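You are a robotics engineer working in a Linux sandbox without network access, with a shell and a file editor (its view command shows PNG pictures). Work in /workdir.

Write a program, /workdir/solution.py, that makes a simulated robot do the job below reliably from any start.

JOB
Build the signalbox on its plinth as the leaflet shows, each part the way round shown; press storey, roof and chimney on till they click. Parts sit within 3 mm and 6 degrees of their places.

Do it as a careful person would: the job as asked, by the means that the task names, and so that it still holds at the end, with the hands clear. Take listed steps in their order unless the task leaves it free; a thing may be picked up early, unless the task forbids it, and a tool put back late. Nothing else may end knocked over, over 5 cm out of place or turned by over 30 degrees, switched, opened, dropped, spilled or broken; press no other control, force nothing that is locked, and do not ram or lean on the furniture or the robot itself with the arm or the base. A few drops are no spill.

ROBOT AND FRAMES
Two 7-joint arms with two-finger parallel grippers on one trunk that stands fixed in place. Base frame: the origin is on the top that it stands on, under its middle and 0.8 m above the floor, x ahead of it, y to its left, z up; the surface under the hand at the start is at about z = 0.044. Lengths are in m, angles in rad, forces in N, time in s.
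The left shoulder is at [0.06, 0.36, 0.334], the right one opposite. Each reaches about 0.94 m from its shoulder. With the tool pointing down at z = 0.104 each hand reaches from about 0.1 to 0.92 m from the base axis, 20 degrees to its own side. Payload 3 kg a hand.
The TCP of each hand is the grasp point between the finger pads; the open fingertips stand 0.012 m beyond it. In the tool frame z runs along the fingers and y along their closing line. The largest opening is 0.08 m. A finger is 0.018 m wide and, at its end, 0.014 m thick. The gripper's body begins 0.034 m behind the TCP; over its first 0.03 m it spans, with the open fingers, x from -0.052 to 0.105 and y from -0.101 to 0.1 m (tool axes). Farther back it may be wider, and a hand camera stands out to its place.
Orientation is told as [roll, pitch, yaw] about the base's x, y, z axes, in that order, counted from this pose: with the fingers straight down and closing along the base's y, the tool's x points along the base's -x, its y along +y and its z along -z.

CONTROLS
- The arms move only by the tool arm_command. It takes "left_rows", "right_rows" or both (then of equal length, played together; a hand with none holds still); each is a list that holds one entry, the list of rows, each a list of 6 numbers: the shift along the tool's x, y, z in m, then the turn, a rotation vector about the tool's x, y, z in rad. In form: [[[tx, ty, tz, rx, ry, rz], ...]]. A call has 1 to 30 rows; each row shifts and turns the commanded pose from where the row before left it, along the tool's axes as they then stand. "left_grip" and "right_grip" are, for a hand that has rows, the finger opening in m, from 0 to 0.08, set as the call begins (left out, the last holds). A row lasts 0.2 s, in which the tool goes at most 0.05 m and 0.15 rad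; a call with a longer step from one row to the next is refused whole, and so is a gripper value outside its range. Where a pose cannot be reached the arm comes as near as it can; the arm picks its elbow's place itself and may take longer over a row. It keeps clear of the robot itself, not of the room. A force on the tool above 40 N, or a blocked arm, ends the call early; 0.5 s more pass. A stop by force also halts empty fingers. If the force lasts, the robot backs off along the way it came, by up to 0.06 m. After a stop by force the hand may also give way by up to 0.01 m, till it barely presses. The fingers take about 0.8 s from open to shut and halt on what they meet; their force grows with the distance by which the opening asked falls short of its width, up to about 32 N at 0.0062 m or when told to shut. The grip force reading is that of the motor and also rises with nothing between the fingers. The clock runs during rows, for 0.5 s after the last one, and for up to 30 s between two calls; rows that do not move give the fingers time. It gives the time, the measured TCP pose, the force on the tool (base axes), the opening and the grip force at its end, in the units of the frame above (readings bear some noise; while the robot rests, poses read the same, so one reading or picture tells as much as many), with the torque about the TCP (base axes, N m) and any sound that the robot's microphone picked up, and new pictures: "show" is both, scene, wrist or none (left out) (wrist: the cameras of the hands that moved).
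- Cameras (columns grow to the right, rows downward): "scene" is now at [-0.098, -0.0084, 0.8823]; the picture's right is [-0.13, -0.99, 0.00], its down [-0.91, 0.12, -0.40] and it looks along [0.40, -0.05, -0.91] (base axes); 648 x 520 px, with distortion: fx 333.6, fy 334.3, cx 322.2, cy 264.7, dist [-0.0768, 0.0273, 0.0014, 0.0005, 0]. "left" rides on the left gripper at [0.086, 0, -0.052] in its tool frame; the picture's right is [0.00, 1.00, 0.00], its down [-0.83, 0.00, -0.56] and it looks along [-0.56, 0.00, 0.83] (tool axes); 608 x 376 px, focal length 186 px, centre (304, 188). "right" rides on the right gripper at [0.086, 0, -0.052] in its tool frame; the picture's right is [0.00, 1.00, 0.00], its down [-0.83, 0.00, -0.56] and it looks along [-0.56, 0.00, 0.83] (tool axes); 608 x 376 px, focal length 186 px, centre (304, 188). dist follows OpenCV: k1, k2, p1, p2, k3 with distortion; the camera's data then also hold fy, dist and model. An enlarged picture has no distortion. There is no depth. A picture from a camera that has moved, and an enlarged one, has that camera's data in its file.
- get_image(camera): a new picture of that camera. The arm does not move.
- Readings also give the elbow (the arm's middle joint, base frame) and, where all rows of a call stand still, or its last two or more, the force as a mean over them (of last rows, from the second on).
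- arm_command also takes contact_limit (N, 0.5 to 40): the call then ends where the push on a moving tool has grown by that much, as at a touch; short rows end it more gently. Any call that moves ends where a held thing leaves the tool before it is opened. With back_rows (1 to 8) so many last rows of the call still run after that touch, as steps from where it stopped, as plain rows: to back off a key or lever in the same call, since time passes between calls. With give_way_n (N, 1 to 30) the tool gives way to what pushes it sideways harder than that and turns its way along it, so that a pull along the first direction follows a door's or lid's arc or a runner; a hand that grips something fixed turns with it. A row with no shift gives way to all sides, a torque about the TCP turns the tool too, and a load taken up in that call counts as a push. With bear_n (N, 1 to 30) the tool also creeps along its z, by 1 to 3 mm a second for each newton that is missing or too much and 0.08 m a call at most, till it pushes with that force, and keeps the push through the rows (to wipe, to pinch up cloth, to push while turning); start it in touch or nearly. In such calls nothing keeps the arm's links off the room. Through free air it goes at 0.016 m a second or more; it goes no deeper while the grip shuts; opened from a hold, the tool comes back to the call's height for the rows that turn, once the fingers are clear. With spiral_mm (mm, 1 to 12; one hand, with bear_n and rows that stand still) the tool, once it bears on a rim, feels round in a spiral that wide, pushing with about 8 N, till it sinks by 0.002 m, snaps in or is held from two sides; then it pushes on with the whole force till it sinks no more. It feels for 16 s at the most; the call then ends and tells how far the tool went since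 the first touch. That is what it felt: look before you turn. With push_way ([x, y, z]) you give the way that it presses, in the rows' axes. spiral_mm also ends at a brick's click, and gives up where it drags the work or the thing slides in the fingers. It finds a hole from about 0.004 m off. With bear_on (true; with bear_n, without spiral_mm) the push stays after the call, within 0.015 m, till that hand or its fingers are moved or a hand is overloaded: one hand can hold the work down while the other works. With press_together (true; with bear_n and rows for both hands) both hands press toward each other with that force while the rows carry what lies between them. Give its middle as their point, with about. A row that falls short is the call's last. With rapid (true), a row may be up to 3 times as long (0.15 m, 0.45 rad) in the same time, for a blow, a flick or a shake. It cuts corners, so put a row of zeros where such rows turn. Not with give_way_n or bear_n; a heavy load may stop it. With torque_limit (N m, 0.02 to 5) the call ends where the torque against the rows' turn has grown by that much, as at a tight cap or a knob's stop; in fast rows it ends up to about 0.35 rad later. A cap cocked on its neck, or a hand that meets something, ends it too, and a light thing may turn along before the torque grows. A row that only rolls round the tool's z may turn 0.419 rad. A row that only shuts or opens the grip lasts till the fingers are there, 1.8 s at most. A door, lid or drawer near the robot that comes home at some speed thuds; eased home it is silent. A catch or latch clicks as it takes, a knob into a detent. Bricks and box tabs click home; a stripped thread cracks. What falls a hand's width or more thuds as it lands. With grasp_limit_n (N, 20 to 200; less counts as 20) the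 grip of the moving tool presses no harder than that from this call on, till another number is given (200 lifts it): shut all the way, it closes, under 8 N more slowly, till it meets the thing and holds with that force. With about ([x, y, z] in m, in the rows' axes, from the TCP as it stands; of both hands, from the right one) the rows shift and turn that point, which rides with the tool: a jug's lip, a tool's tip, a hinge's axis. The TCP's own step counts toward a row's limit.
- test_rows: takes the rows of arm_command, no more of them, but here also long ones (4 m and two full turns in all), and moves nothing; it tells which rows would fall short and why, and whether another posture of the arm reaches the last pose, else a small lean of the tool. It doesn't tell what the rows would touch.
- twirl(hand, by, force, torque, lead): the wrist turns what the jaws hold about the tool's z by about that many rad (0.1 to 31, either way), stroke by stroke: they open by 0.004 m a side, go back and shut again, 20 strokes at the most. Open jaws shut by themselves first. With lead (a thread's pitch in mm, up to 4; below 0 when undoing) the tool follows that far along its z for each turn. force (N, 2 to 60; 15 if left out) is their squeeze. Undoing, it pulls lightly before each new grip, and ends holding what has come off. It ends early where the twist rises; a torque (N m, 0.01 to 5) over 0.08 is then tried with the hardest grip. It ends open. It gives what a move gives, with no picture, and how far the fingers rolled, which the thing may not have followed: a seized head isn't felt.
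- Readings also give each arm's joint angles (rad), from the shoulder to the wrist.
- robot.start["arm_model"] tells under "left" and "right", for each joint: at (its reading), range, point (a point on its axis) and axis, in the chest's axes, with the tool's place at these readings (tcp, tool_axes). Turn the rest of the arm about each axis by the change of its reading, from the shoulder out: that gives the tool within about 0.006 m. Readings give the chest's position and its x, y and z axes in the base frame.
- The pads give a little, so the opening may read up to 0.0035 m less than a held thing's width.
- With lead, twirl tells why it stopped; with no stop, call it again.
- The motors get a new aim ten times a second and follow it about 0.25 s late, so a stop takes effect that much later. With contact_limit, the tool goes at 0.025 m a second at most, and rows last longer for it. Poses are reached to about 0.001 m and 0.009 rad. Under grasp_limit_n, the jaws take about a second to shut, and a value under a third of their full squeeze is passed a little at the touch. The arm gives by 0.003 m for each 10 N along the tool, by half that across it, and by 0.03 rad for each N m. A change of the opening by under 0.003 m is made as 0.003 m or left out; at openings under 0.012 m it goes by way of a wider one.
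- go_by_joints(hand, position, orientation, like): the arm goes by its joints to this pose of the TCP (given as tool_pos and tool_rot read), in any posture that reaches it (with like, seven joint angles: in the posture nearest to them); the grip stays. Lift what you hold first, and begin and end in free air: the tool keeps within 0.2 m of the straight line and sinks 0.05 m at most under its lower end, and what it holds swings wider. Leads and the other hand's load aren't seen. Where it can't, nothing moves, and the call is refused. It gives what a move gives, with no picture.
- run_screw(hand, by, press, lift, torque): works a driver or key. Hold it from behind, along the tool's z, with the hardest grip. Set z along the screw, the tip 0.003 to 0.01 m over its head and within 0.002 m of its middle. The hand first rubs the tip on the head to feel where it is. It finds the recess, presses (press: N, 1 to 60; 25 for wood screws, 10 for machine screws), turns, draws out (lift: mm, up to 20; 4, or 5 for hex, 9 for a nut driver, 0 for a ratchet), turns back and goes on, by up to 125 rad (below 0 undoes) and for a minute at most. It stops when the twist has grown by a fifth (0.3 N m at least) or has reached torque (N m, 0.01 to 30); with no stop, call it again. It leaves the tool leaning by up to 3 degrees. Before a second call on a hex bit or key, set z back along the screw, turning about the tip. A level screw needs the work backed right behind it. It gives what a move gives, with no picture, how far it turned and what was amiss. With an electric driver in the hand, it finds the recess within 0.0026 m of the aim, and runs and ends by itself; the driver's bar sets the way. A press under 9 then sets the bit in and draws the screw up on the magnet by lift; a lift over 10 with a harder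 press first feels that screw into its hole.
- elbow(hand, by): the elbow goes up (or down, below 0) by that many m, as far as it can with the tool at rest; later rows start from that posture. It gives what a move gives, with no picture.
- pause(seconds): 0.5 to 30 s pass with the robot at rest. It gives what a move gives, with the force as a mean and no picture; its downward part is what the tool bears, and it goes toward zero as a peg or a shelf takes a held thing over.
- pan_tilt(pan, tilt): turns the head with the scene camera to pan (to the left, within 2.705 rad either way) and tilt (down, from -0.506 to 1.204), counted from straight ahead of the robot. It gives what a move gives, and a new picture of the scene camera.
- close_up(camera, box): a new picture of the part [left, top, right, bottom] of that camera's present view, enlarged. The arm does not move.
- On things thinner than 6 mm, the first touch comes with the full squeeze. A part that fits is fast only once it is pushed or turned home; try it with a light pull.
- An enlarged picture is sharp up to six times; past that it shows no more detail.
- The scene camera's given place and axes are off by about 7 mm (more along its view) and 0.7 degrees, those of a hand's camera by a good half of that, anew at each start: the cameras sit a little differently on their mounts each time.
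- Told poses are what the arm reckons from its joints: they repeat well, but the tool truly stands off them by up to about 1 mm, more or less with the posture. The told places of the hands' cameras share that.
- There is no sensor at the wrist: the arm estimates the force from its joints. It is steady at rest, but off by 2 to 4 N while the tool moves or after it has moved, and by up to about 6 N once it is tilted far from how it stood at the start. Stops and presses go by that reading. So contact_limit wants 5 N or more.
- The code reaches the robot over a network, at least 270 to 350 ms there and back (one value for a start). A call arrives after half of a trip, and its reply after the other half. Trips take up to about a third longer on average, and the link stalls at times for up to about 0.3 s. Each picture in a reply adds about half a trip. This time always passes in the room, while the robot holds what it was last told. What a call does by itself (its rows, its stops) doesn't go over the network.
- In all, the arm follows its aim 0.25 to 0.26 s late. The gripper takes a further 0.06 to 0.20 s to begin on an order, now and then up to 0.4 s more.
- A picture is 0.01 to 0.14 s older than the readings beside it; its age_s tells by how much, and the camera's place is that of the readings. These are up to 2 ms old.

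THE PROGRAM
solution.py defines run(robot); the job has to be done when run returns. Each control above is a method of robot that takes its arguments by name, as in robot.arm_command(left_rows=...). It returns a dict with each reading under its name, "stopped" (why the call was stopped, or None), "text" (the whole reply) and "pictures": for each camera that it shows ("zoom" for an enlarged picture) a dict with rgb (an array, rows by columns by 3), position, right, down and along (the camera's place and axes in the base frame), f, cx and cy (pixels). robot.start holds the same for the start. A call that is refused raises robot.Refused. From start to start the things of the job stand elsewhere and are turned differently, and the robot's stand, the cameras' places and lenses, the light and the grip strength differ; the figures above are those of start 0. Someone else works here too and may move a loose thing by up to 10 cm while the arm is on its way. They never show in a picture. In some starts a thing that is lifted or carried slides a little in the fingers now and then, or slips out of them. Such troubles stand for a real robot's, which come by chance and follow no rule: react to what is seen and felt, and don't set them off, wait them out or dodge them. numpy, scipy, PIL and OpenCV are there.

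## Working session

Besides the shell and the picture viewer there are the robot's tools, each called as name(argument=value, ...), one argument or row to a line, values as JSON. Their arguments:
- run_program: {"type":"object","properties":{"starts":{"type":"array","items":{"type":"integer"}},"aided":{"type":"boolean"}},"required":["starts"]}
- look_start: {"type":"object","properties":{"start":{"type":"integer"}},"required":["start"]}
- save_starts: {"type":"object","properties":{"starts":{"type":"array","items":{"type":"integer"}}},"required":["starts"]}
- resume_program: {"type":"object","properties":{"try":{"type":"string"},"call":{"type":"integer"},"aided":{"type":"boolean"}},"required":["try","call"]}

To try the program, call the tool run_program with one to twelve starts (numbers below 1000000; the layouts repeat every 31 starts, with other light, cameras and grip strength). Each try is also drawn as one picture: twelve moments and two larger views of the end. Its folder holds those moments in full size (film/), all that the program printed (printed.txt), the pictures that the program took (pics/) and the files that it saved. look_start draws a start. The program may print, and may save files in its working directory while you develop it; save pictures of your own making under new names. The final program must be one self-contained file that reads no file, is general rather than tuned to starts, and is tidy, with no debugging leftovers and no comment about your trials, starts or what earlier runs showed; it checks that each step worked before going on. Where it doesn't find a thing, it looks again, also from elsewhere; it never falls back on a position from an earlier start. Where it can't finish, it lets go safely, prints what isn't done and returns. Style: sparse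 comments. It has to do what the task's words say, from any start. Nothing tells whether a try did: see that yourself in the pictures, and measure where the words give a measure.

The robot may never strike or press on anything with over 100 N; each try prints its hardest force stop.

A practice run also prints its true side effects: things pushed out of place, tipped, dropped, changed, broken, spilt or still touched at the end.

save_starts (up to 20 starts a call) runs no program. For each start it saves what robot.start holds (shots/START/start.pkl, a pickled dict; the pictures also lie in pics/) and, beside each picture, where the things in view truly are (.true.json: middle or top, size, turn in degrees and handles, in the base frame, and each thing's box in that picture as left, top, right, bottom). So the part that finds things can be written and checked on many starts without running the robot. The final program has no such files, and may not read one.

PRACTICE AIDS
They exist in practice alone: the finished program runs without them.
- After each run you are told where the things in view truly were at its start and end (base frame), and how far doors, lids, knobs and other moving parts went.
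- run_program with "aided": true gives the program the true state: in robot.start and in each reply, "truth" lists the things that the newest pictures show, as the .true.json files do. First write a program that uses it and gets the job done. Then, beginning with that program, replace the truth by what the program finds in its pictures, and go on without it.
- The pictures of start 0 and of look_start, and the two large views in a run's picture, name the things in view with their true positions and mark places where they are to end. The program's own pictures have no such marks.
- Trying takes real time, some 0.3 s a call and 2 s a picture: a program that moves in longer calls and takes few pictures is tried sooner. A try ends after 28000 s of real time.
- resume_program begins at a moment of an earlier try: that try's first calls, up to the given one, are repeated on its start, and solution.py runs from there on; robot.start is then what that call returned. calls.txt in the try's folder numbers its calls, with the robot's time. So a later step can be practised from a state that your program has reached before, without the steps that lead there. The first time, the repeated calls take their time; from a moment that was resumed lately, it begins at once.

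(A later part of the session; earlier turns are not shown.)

View /workdir/v/a.png

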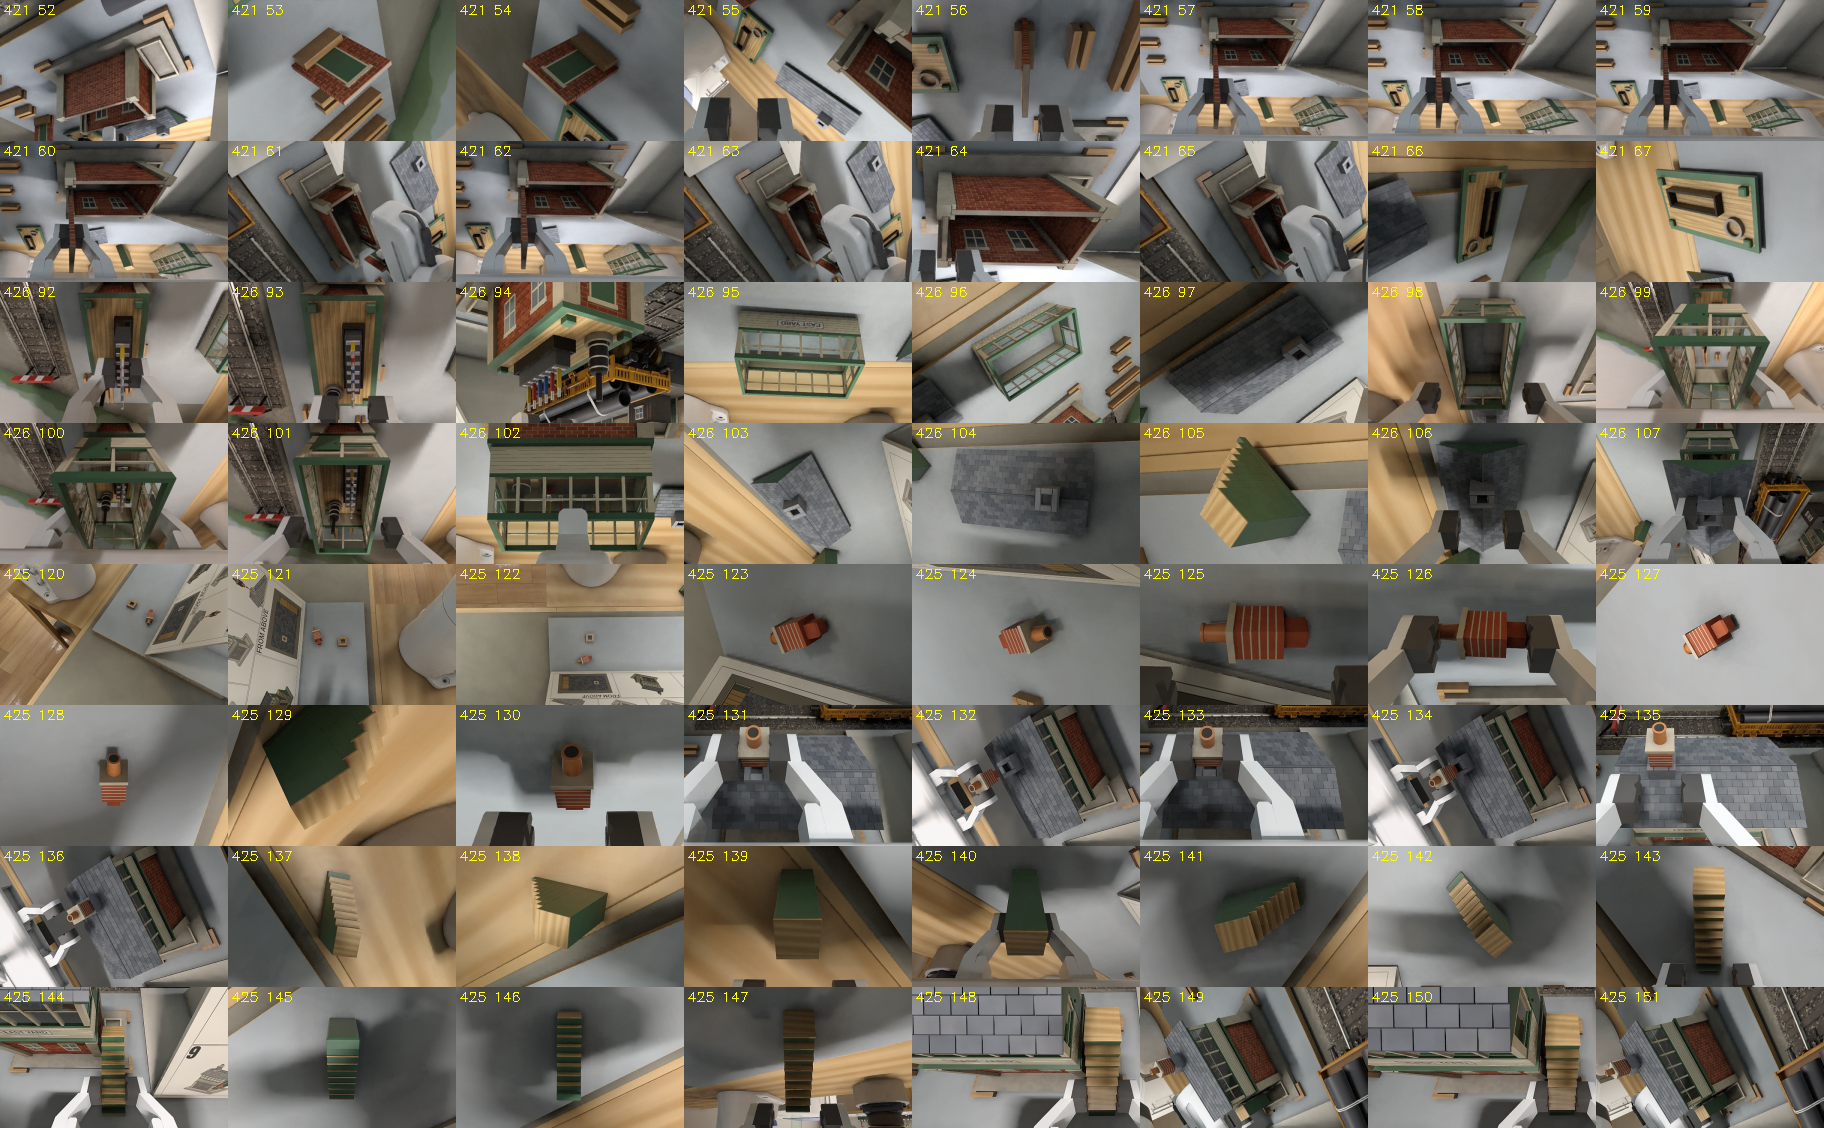

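run_program(
  starts=[427,428,429,430,431,432,433],
)

```text
start 427: the program ran to its end; ended at 1133 s after 573 calls; force stops 0; side effects: none; picture: runs/047_start427/film.png
truly, at the start (base frame, m): long blind wall middle [0.497, 0.26, 0.044], turned -90.0 degrees; short blind wall middle [0.407, 0.26, 0.044], turned -90.0 degrees; door wall middle [0.362, 0.26, 0.044], turned -90.0 degrees; window wall middle [0.452, 0.26, 0.044], turned -90.0 degrees; plank floor middle [0.305, 0.342, 0.02], turned -92.0 degrees; lever frame middle [0.195, -0.273, 0.02], turned 97.0 degrees; black model heater middle [0.257, -0.31, 0.036], turned -90.0 degrees; green staircase middle [0.238, -0.17, 0.046], turned -94.0 degrees; glazed storey middle [0.155, 0.118, 0.028], turned 110.0 degrees; slate roof middle [0.197, -0.056, 0.029], turned -117.0 degrees; brick chimney middle [0.247, -0.418, 0.022], turned 160.0 degrees; digger stick middle [0.629, -0.412, 0.229], turned to -0.0 degrees (shut 0.0, open 28.0); stick push rod middle [0.655, -0.417, 0.261], turned to 0.0 degrees (shut 0.0, open 80.0); bucket rocker middle [0.603, -0.405, 0.184], turned to -0.0 degrees (shut 0.0, open 80.0); bucket link middle [0.595, -0.403, 0.173], turned to 0.0 degrees (shut 0.0, open 80.0); stick servo horn middle [0.661, -0.42, 0.237], turned to -0.0 degrees (shut 0.0, open 80.0)
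truly, at the end (base frame, m): long blind wall middle [0.456, 0.079, 0.054], turned -90.0 degrees; short blind wall middle [0.43, 0.027, 0.054], turned -180.0 degrees; door wall middle [0.43, 0.132, 0.054], turned -180.0 degrees; window wall middle [0.403, 0.079, 0.054], turned -90.0 degrees; plank floor middle [0.429, 0.079, 0.088], turned -90.0 degrees; lever frame middle [0.42, 0.073, 0.108], turned 90.0 degrees; black model heater middle [0.44, 0.115, 0.11], turned -85.0 degrees; green staircase middle [0.425, 0.006, 0.056], turned -90.0 degrees; glazed storey middle [0.429, 0.079, 0.116], turned -90.0 degrees; slate roof middle [0.429, 0.079, 0.157], turned -90.0 degrees; brick chimney middle [0.429, 0.109, 0.185], turned 180.0 degrees
truly, parts that move: digger stick turns from 0 (shut) to 28 (open) degrees: -0 at the start, -0 to -0 on the way, -0 at the end; stick push rod turns from 0 (shut) to 80 (open) degrees: 0 at the start, 0 to 0 on the way, 0 at the end; bucket rocker turns from 0 (shut) to 80 (open) degrees: -0 at the start, -0 to -0 on the way, -0 at the end; bucket link turns from 0 (shut) to 80 (open) degrees: 0 at the start, 0 to 0 on the way, 0 at the end; stick servo horn turns from 0 (shut) to 80 (open) degrees: -0 at the start, -0 to -0 on the way, -0 at the end; servo push rod turns from 0 (shut) to 80 (open) degrees: 0 at the start, 0 to 0 on the way, 0 at the end; yellow wagon fourth wheelset turns from 0 (shut) to 360 (open) degrees: -0 at the start, -0 to -0 on the way, -0 at the end; yellow wagon third wheelset turns from 0 (shut) to 360 (open) degrees: -0 at the start, -0 to -0 on the way, -0 at the end
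The signalbox is built.

start 428: the program ran to its end; ended at 1581 s after 754 calls; force stops 0; side effects: none; picture: runs/047_start428/film.png
truly, at the start (base frame, m): long blind wall middle [0.497, 0.26, 0.044], turned -90.0 degrees; short blind wall middle [0.407, 0.26, 0.044], turned -90.0 degrees; door wall middle [0.362, 0.26, 0.044], turned -90.0 degrees; window wall middle [0.452, 0.26, 0.044], turned -90.0 degrees; plank floor middle [0.288, 0.339, 0.021], turned -107.0 degrees; lever frame middle [0.182, -0.313, 0.02], turned 92.0 degrees; black model heater middle [0.256, -0.455, 0.036], turned -52.0 degrees; green staircase middle [0.181, -0.22, 0.032], turned 163.0 degrees; glazed storey middle [0.209, 0.08, 0.042], turned -179.0 degrees; slate roof middle [0.242, -0.069, 0.031], turned 148.0 degrees; brick chimney middle [0.29, -0.292, 0.022], turned 79.0 degrees; digger stick middle [0.628, -0.412, 0.229], turned to -0.0 degrees (shut 0.0, open 28.0); stick push rod middle [0.655, -0.417, 0.261], turned to 0.0 degrees (shut 0.0, open 80.0); servo horn middle [0.626, -0.425, 0.238], turned to -0.0 degrees (shut 0.0, open 80.0); bucket rocker middle [0.603, -0.405, 0.184], turned to -0.0 degrees (shut 0.0, open 80.0); bucket link middle [0.594, -0.403, 0.173], turned to 0.0 degrees (shut 0.0, open 80.0)
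truly, at the end (base frame, m): long blind wall middle [0.456, 0.081, 0.054], turned -90.0 degrees; short blind wall middle [0.429, 0.029, 0.054], turned 180.0 degrees; door wall middle [0.43, 0.133, 0.054], turned 180.0 degrees; window wall middle [0.404, 0.08, 0.054], turned -90.0 degrees; plank floor middle [0.43, 0.081, 0.088], turned -90.0 degrees; lever frame middle [0.421, 0.075, 0.108], turned -90.0 degrees; black model heater middle [0.441, 0.117, 0.11], turned -135.0 degrees; green staircase middle [0.425, 0.007, 0.056], turned -90.0 degrees; glazed storey middle [0.43, 0.081, 0.116], turned -90.0 degrees; slate roof middle [0.43, 0.081, 0.156], turned -90.0 degrees; brick chimney middle [0.43, 0.111, 0.185], turned 180.0 degrees
truly, parts that move: digger stick turns from 0 (shut) to 28 (open) degrees: -0 at the start, -0 to -0 on the way, -0 at the end; stick push rod turns from 0 (shut) to 80 (open) degrees: 0 at the start, 0 to 0 on the way, 0 at the end; servo horn turns from 0 (shut) to 80 (open) degrees: -0 at the start, -0 to -0 on the way, -0 at the end; bucket rocker turns from 0 (shut) to 80 (open) degrees: -0 at the start, -0 to -0 on the way, -0 at the end; bucket link turns from 0 (shut) to 80 (open) degrees: 0 at the start, 0 to 0 on the way, 0 at the end; yellow wagon fourth wheelset turns from 0 (shut) to 360 (open) degrees: -0 at the start, -0 to -0 on the way, -0 at the end; servo push rod turns from 0 (shut) to 80 (open) degrees: 0 at the start, 0 to 0 on the way, 0 at the end; yellow wagon third wheelset turns from 0 (shut) to 360 (open) degrees: -0 at the start, -0 to -0 on the way, -0 at the end
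Trying again, since the lever frame is no longer where it was.
Trying again, since the chimney is no longer where it was.
The signalbox is built.

start 429: the program ran to its end; ended at 1221 s after 590 calls; force stops 0; side effects: none; picture: runs/047_start429/film.png
truly, at the start (base frame, m): long blind wall middle [0.497, 0.26, 0.044], turned -90.0 degrees; short blind wall middle [0.407, 0.26, 0.044], turned -90.0 degrees; door wall middle [0.362, 0.26, 0.044], turned -90.0 degrees; window wall middle [0.452, 0.26, 0.044], turned -90.0 degrees; plank floor middle [0.355, 0.349, 0.018], turned 12.0 degrees; lever frame middle [0.34, 0.011, 0.034], turned -41.0 degrees; black model heater middle [0.257, -0.31, 0.036], turned -90.0 degrees; green staircase middle [0.151, 0.109, 0.011], turned 75.0 degrees; glazed storey middle [0.269, 0.11, 0.042], turned -90.0 degrees; slate roof middle [0.2, -0.078, 0.03], turned -66.0 degrees; brick chimney middle [0.265, -0.45, 0.022], turned -90.0 degrees; tied bundle of pipes middle [0.577, -0.116, 0.072], turned -90.0 degrees; pipe with the small wire loop middle [0.613, -0.105, 0.071], turned -90.0 degrees; yellow wagon middle [0.594, -0.122, 0.04], turned -90.0 degrees; model yard hut middle [0.691, -0.086, 0.075], turned -90.0 degrees; leaflet middle [0.44, -0.257, 0.147], turned -90.0 degrees
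truly, at the end (base frame, m): long blind wall middle [0.456, 0.08, 0.054], turned -90.0 degrees; short blind wall middle [0.429, 0.028, 0.054], turned 180.0 degrees; door wall middle [0.429, 0.132, 0.054], turned 180.0 degrees; window wall middle [0.404, 0.08, 0.054], turned -90.0 degrees; plank floor middle [0.43, 0.08, 0.088], turned -90.0 degrees; lever frame middle [0.421, 0.074, 0.108], turned -90.0 degrees; black model heater middle [0.441, 0.116, 0.11], turned -82.0 degrees; green staircase middle [0.425, 0.007, 0.056], turned -90.0 degrees; glazed storey middle [0.43, 0.08, 0.116], turned -90.0 degrees; slate roof middle [0.43, 0.08, 0.156], turned -91.0 degrees; brick chimney middle [0.43, 0.11, 0.185], turned 180.0 degrees
truly, parts that move: yellow wagon fourth wheelset turns from 0 (shut) to 360 (open) degrees: -0 at the start, -0 to -0 on the way, -0 at the end; bucket link turns from 0 (shut) to 80 (open) degrees: 0 at the start, 0 to 0 on the way, 0 at the end; servo push rod turns from 0 (shut) to 80 (open) degrees: 0 at the start, 0 to 0 on the way, 0 at the end; servo horn turns from 0 (shut) to 80 (open) degrees: -0 at the start, -0 to -0 on the way, -0 at the end; bucket rocker turns from 0 (shut) to 80 (open) degrees: -0 at the start, -0 to -0 on the way, -0 at the end; yellow wagon third wheelset turns from 0 (shut) to 360 (open) degrees: -0 at the start, -0 to -0 on the way, -0 at the end; stick push rod turns from 0 (shut) to 80 (open) degrees: 0 at the start, 0 to 0 on the way, 0 at the end; digger stick turns from 0 (shut) to 28 (open) degrees: -0 at the start, -0 to -0 on the way, -0 at the end
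The signalbox is built.

start 430: the program ran to its end; ended at 1126 s after 546 calls; force stops 0; side effects: none; picture: runs/047_start430/film.png
truly, at the start (base frame, m): long blind wall middle [0.497, 0.26, 0.044], turned -90.0 degrees; short blind wall middle [0.407, 0.26, 0.044], turned -90.0 degrees; door wall middle [0.362, 0.26, 0.044], turned -90.0 degrees; window wall middle [0.452, 0.26, 0.044], turned -90.0 degrees; plank floor middle [0.266, 0.311, 0.023], turned 82.0 degrees; lever frame middle [0.186, -0.196, 0.027], turned 166.0 degrees; black model heater middle [0.257, -0.31, 0.036], turned -90.0 degrees; green staircase middle [0.179, -0.16, 0.039], turned 89.0 degrees; glazed storey middle [0.222, 0.108, 0.042], turned -96.0 degrees; slate roof middle [0.261, -0.067, 0.031], turned 171.0 degrees; brick chimney middle [0.263, -0.398, 0.022], turned -177.0 degrees; tied bundle of pipes middle [0.577, -0.117, 0.072], turned -90.0 degrees; leaflet middle [0.44, -0.257, 0.147], turned -90.0 degrees; pipe with the small wire loop middle [0.613, -0.105, 0.071], turned -90.0 degrees; yellow wagon middle [0.594, -0.122, 0.04], turned -90.0 degrees; model yard hut middle [0.691, -0.086, 0.075], turned -90.0 degrees
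truly, at the end (base frame, m): long blind wall middle [0.456, 0.08, 0.054], turned -90.0 degrees; short blind wall middle [0.43, 0.029, 0.054], turned 180.0 degrees; door wall middle [0.43, 0.133, 0.054], turned 0.0 degrees; window wall middle [0.404, 0.08, 0.054], turned -90.0 degrees; plank floor middle [0.429, 0.081, 0.088], turned -90.0 degrees; lever frame middle [0.42, 0.075, 0.108], turned -90.0 degrees; green staircase middle [0.425, 0.007, 0.056], turned -90.0 degrees; glazed storey middle [0.429, 0.081, 0.116], turned -90.0 degrees; slate roof middle [0.429, 0.081, 0.156], turned -90.0 degrees; brick chimney middle [0.429, 0.111, 0.185], turned -177.0 degrees
truly, parts that move: yellow wagon fourth wheelset turns from 0 (shut) to 360 (open) degrees: -0 at the start, -0 to -0 on the way, -0 at the end; bucket link turns from 0 (shut) to 80 (open) degrees: 0 at the start, 0 to 0 on the way, 0 at the end; servo push rod turns from 0 (shut) to 80 (open) degrees: 0 at the start, 0 to 0 on the way, 0 at the end; servo horn turns from 0 (shut) to 80 (open) degrees: -0 at the start, -0 to -0 on the way, -0 at the end; bucket rocker turns from 0 (shut) to 80 (open) degrees: -0 at the start, -0 to -0 on the way, -0 at the end; yellow wagon third wheelset turns from 0 (shut) to 360 (open) degrees: -0 at the start, -0 to -0 on the way, -0 at the end; stick push rod turns from 0 (shut) to 80 (open) degrees: 0 at the start, 0 to 0 on the way, 0 at the end; digger stick turns from 0 (shut) to 28 (open) degrees: -0 at the start, -0 to -0 on the way, -0 at the end
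The signalbox is built.

start 431: the program ran to its end; ended at 1343 s after 670 calls; force stops 0; side effects: none; picture: runs/047_start431/film.png
truly, at the start (base frame, m): long blind wall middle [0.497, 0.26, 0.044], turned -90.0 degrees; short blind wall middle [0.407, 0.26, 0.044], turned -90.0 degrees; door wall middle [0.362, 0.26, 0.044], turned -90.0 degrees; window wall middle [0.452, 0.26, 0.044], turned -90.0 degrees; plank floor middle [0.197, 0.285, 0.02], turned -104.0 degrees; lever frame middle [0.244, -0.231, 0.034], turned -74.0 degrees; black model heater middle [0.257, -0.31, 0.036], turned -90.0 degrees; green staircase middle [0.16, -0.144, 0.032], turned -105.0 degrees; glazed storey middle [0.179, 0.135, 0.036], turned 96.0 degrees; slate roof middle [0.23, -0.053, 0.031], turned 28.0 degrees; brick chimney middle [0.285, -0.307, 0.022], turned -170.0 degrees; tied bundle of pipes middle [0.577, -0.116, 0.072], turned -90.0 degrees; pipe with the small wire loop middle [0.613, -0.105, 0.071], turned -90.0 degrees; yellow wagon middle [0.594, -0.122, 0.04], turned -90.0 degrees; model yard hut middle [0.691, -0.086, 0.075], turned -90.0 degrees; leaflet middle [0.44, -0.257, 0.147], turned -90.0 degrees
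truly, at the end (base frame, m): long blind wall middle [0.456, 0.08, 0.054], turned -90.0 degrees; short blind wall middle [0.43, 0.029, 0.054], turned 179.0 degrees; door wall middle [0.43, 0.133, 0.054], turned 180.0 degrees; window wall middle [0.404, 0.08, 0.054], turned -90.0 degrees; plank floor middle [0.43, 0.081, 0.088], turned -90.0 degrees; lever frame middle [0.422, 0.075, 0.108], turned -90.0 degrees; black model heater middle [0.441, 0.117, 0.11], turned -75.0 degrees; green staircase middle [0.425, 0.007, 0.056], turned -90.0 degrees; glazed storey middle [0.43, 0.081, 0.116], turned -90.0 degrees; slate roof middle [0.43, 0.081, 0.157], turned -91.0 degrees; brick chimney middle [0.431, 0.111, 0.185], turned 0.0 degrees
truly, parts that move: yellow wagon fourth wheelset turns from 0 (shut) to 360 (open) degrees: -0 at the start, -0 to -0 on the way, -0 at the end; bucket link turns from 0 (shut) to 80 (open) degrees: 0 at the start, 0 to 0 on the way, 0 at the end; servo push rod turns from 0 (shut) to 80 (open) degrees: 0 at the start, 0 to 0 on the way, 0 at the end; servo horn turns from 0 (shut) to 80 (open) degrees: -0 at the start, -0 to -0 on the way, -0 at the end; bucket rocker turns from 0 (shut) to 80 (open) degrees: -0 at the start, -0 to -0 on the way, -0 at the end; yellow wagon third wheelset turns from 0 (shut) to 360 (open) degrees: -0 at the start, -0 to -0 on the way, -0 at the end; stick push rod turns from 0 (shut) to 80 (open) degrees: 0 at the start, 0 to 0 on the way, 0 at the end; digger stick turns from 0 (shut) to 28 (open) degrees: -0 at the start, -0 to -0 on the way, -0 at the end
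The signalbox is built.

start 432: the program ran to its end; ended at 1231 s after 616 calls; force stops 0; side effects: none; picture: runs/047_start432/film.png
truly, at the start (base frame, m): long blind wall middle [0.497, 0.26, 0.044], turned -90.0 degrees; short blind wall middle [0.407, 0.26, 0.044], turned -90.0 degrees; door wall middle [0.362, 0.26, 0.044], turned -90.0 degrees; window wall middle [0.452, 0.26, 0.044], turned -90.0 degrees; plank floor middle [0.268, 0.167, 0.023], turned 91.0 degrees; lever frame middle [0.258, -0.196, 0.034], turned -179.0 degrees; black model heater middle [0.247, -0.464, 0.036], turned -9.0 degrees; green staircase middle [0.182, -0.269, 0.04], turned 85.0 degrees; slate roof middle [0.235, -0.079, 0.031], turned 168.0 degrees; brick chimney middle [0.233, -0.341, 0.022], turned -118.0 degrees; leaflet middle [0.44, -0.257, 0.147], turned -90.0 degrees; digger stick middle [0.629, -0.412, 0.229], turned to -0.0 degrees (shut 0.0, open 28.0); bucket rocker middle [0.603, -0.405, 0.184], turned to -0.0 degrees (shut 0.0, open 80.0); bucket link middle [0.595, -0.403, 0.173], turned to 0.0 degrees (shut 0.0, open 80.0); servo push rod middle [0.612, -0.422, 0.214], turned to 0.0 degrees (shut 0.0, open 80.0); digger coupler middle [0.606, -0.406, 0.161], turned to -0.0 degrees (shut 0.0, open 22.0)
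truly, at the end (base frame, m): long blind wall middle [0.456, 0.079, 0.054], turned -90.0 degrees; short blind wall middle [0.43, 0.028, 0.054], turned -180.0 degrees; window wall middle [0.404, 0.08, 0.054], turned -90.0 degrees; plank floor middle [0.43, 0.08, 0.088], turned -90.0 degrees; lever frame middle [0.421, 0.074, 0.108], turned -90.0 degrees; green staircase middle [0.425, 0.006, 0.056], turned -90.0 degrees; glazed storey middle [0.43, 0.08, 0.116], turned -90.0 degrees; slate roof middle [0.43, 0.08, 0.156], turned -90.0 degrees; brick chimney middle [0.43, 0.11, 0.185], turned -180.0 degrees
truly, parts that move: digger stick turns from 0 (shut) to 28 (open) degrees: -0 at the start, -0 to -0 on the way, -0 at the end; bucket rocker turns from 0 (shut) to 80 (open) degrees: -0 at the start, -0 to -0 on the way, -0 at the end; bucket link turns from 0 (shut) to 80 (open) degrees: 0 at the start, 0 to 0 on the way, 0 at the end; servo push rod turns from 0 (shut) to 80 (open) degrees: 0 at the start, 0 to 0 on the way, 0 at the end; digger coupler turns from 0 (shut) to 22 (open) degrees: -0 at the start, -0 to -0 on the way, -0 at the end; yellow wagon fourth wheelset turns from 0 (shut) to 360 (open) degrees: -0 at the start, -0 to -0 on the way, -0 at the end; yellow wagon third wheelset turns from 0 (shut) to 360 (open) degrees: -0 at the start, -0 to -0 on the way, -0 at the end; red wagon coupling loop turns from 0 (shut) to 50 (open) degrees: -0 at the start, -0 to -0 on the way, -0 at the end
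The signalbox is built.

start 433: the program ran to its end; ended at 1235 s after 647 calls; force stops 1, the hardest at 40 N; side effects: none; picture: runs/047_start433/film.png
truly, at the start (base frame, m): long blind wall middle [0.497, 0.26, 0.044], turned -90.0 degrees; short blind wall middle [0.407, 0.26, 0.044], turned -90.0 degrees; door wall middle [0.362, 0.26, 0.044], turned -90.0 degrees; window wall middle [0.452, 0.26, 0.044], turned -90.0 degrees; plank floor middle [0.179, -0.059, 0.013], turned 93.0 degrees; lever frame middle [0.171, -0.26, 0.006], turned 89.0 degrees; black model heater middle [0.257, -0.31, 0.036], turned -90.0 degrees; green staircase middle [0.158, 0.106, 0.032], turned -20.0 degrees; glazed storey middle [0.315, 0.126, 0.042], turned 77.0 degrees; slate roof middle [0.186, 0.218, 0.027], turned 179.0 degrees; brick chimney middle [0.304, -0.336, 0.022], turned 28.0 degrees; leaflet middle [0.44, -0.257, 0.147], turned -90.0 degrees; tied bundle of pipes middle [0.577, -0.116, 0.072], turned -90.0 degrees; pipe with the small wire loop middle [0.613, -0.105, 0.071], turned -90.0 degrees; bucket rocker middle [0.603, -0.405, 0.184], turned to -0.0 degrees (shut 0.0, open 80.0); bucket link middle [0.595, -0.403, 0.173], turned to 0.0 degrees (shut 0.0, open 80.0)
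truly, at the end (base frame, m): long blind wall middle [0.456, 0.08, 0.054], turned -90.0 degrees; short blind wall middle [0.43, 0.028, 0.054], turned -180.0 degrees; window wall middle [0.403, 0.08, 0.054], turned -90.0 degrees; plank floor middle [0.43, 0.081, 0.088], turned -90.0 degrees; lever frame middle [0.42, 0.074, 0.108], turned -90.0 degrees; black model heater middle [0.441, 0.116, 0.11], turned -98.0 degrees; green staircase middle [0.425, 0.006, 0.056], turned -90.0 degrees; glazed storey middle [0.43, 0.081, 0.116], turned -90.0 degrees; slate roof middle [0.43, 0.081, 0.156], turned -90.0 degrees; brick chimney middle [0.43, 0.111, 0.185], turned 180.0 degrees
truly, parts that move: bucket rocker turns from 0 (shut) to 80 (open) degrees: -0 at the start, -0 to -0 on the way, -0 at the end; bucket link turns from 0 (shut) to 80 (open) degrees: 0 at the start, 0 to 0 on the way, 0 at the end; digger stick turns from 0 (shut) to 28 (open) degrees: -0 at the start, -0 to -0 on the way, -0 at the end; yellow wagon fourth wheelset turns from 0 (shut) to 360 (open) degrees: -0 at the start, -0 to -0 on the way, -0 at the end; servo push rod turns from 0 (shut) to 80 (open) degrees: 0 at the start, 0 to 0 on the way, 0 at the end; servo horn turns from 0 (shut) to 80 (open) degrees: -0 at the start, -0 to -0 on the way, -0 at the end; yellow wagon third wheelset turns from 0 (shut) to 360 (open) degrees: -0 at the start, -0 to -0 on the way, -0 at the end; stick push rod turns from 0 (shut) to 80 (open) degrees: 0 at the start, 0 to 0 on the way, 0 at the end
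The signalbox is built.
```

```bash
cd /workdir && cmp solution.py final_v4.py && echo same && python3 sheet.py 047_start432:52:68:1 047_start433:52:68:1 && cp v/a.png v/door_432_433.png && python3 sheet.py 047_start430:88:104:1 047_start432:88:104:1 && cp v/a.png v/heater_430_432.png && ls -la v/door_432_433.png v/heater_430_432.png; cat sheet.py
```

```text
same
-rw-r--r-- 1 agent agent 1651788 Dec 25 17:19 v/door_432_433.png
-rw-r--r-- 1 agent agent 1710968 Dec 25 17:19 v/heater_430_432.png
import sys,glob,cv2,numpy as np
rows=[]
for a in sys.argv[1:]:
    r,lo,hi,st=a.split(':');F=sorted(glob.glob(f'runs/{r}/pics/*zoom.png'));ims=[]
    for k in range(int(lo),int(hi),int(st)):
        im=cv2.resize(cv2.imread(F[k]),(228,141),interpolation=cv2.INTER_AREA);im=np.clip(255*(im/255.)**0.75,0,255).astype(np.uint8)
        cv2.putText(im,'%s %d'%(r[9:],k),(3,14),0,0.45,(0,255,255));ims.append(im)
    while len(ims)%8: ims.append(0*ims[0])
    rows+=[np.hstack(ims[i:i+8]) for i in range(0,len(ims),8)]
cv2.imwrite('v/a.png',np.vstack(rows))
```

View /workdir/v/door_432_433.png

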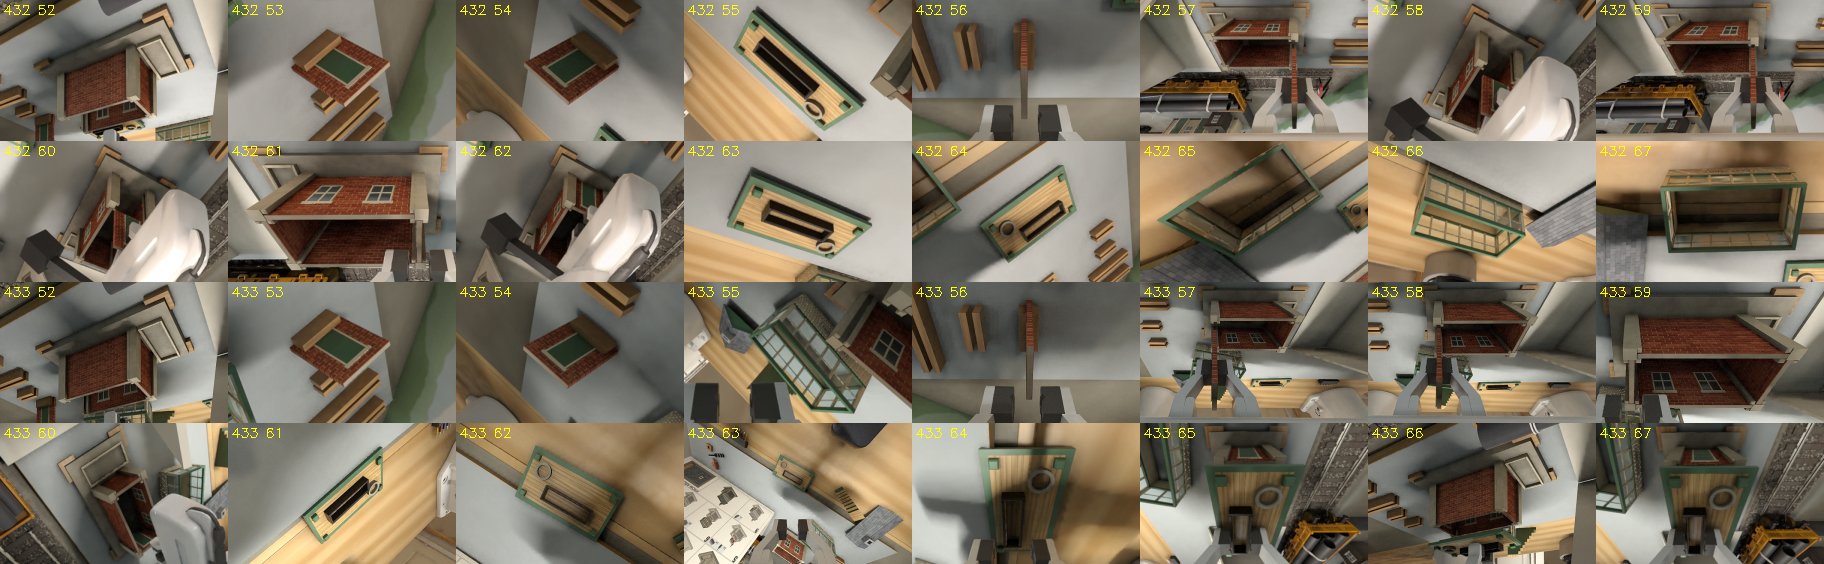

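View /workdir/v/heater_430_432.png

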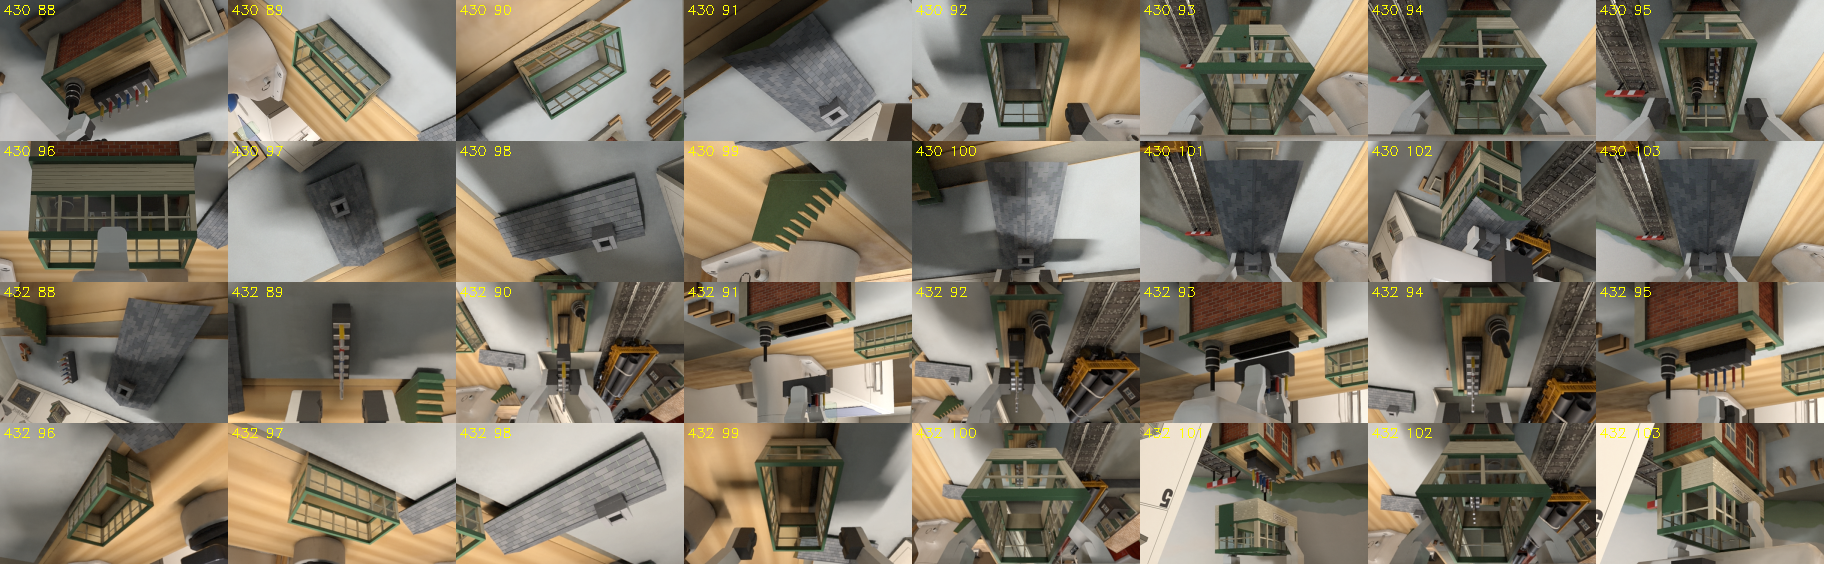

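```bash
cd /workdir && ls runs/047_start433 && cat runs/047_start433/printed.txt | tail -30; echo ----; grep -n -i -E "force|stop" runs/047_start433/calls.txt | head -30; echo ----; wc -l runs/047_start433/calls.txt; head -5 runs/047_start433/calls.txt | cut -c1-300
```

```text
calls.txt
film
film.png
pics
printed.txt
solution.py
The signalbox is built.
----
----
647 runs/047_start433/calls.txt
1 4.6 s arm_command
2 7.1 s go_by_joints
3 11.2 s arm_command
4 13.3 s go_by_joints
5 13.6 s close_up
```

```bash
cd /workdir && wc -l solution.py && python3 -m py_compile solution.py && echo compiled; grep -n -E "^import|^from|open\(|np\.load|pickle|imwrite|imread|truth|DEBUG|debug|TODO" solution.py; echo ---; grep -n "#" solution.py | cut -c1-170 | head -80; echo ---; grep -n "print(" solution.py | cut -c1-170
```

```text
2616 solution.py
compiled
1:import collections
2:import contextlib
3:import copy
4:import itertools
6:import cv2
7:import numpy as np
8:from scipy.spatial import ConvexHull
9:from scipy.spatial.transform import Rotation
---
17:# ---------------------------------------------------------------- poses
94:# ---------------------------------------------------------------- shapes
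205:# ---------------------------------------------------------------- collision boxes
286:# ---------------------------------------------------------------- arm kinematics
317:        bulge = a[5] * np.sign(a[0] @ UP)  # the two forearms are mirror images
405:# ---------------------------------------------------------------- pictures
532:# ---------------------------------------------------------------- matching shapes to pictures
764:# ---------------------------------------------------------------- motion
1119:# ---------------------------------------------------------------- the kit (mm; x toward the stairs, y to the back)
1415:# ---------------------------------------------------------------- the bench, and looking at it
1420:# Table top and board, and the room to keep out of, as they lie around the plinth.
1776:# ---------------------------------------------------------------- grasps
1909:# ---------------------------------------------------------------- choosing grasps and places
2189:# ---------------------------------------------------------------- building
---
2586:                print('Trying again, since %s.' % trouble)
2607:        print('Stopped, since %s.' % trouble)
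2609:        print('Stopped by an error: %r.' % error)
2614:            print('The %s is pressed down to its place, but no click was heard.' % part.name)
2616:    print('Not in place: %s.' % ', '.join(missing) if missing else 'The signalbox is built.')
```

View /workdir/runs/047_start433/film.png

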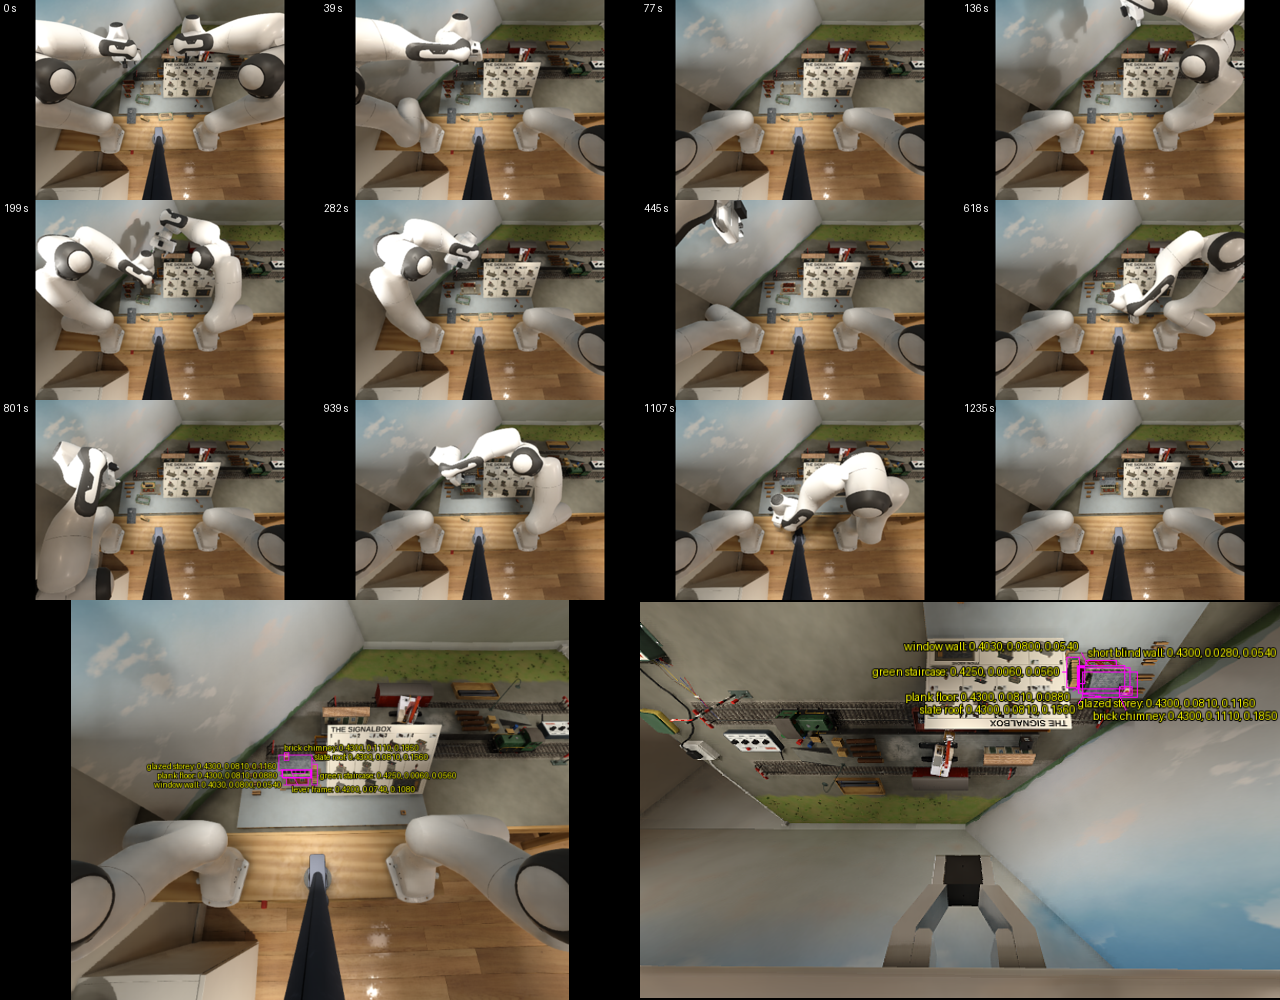

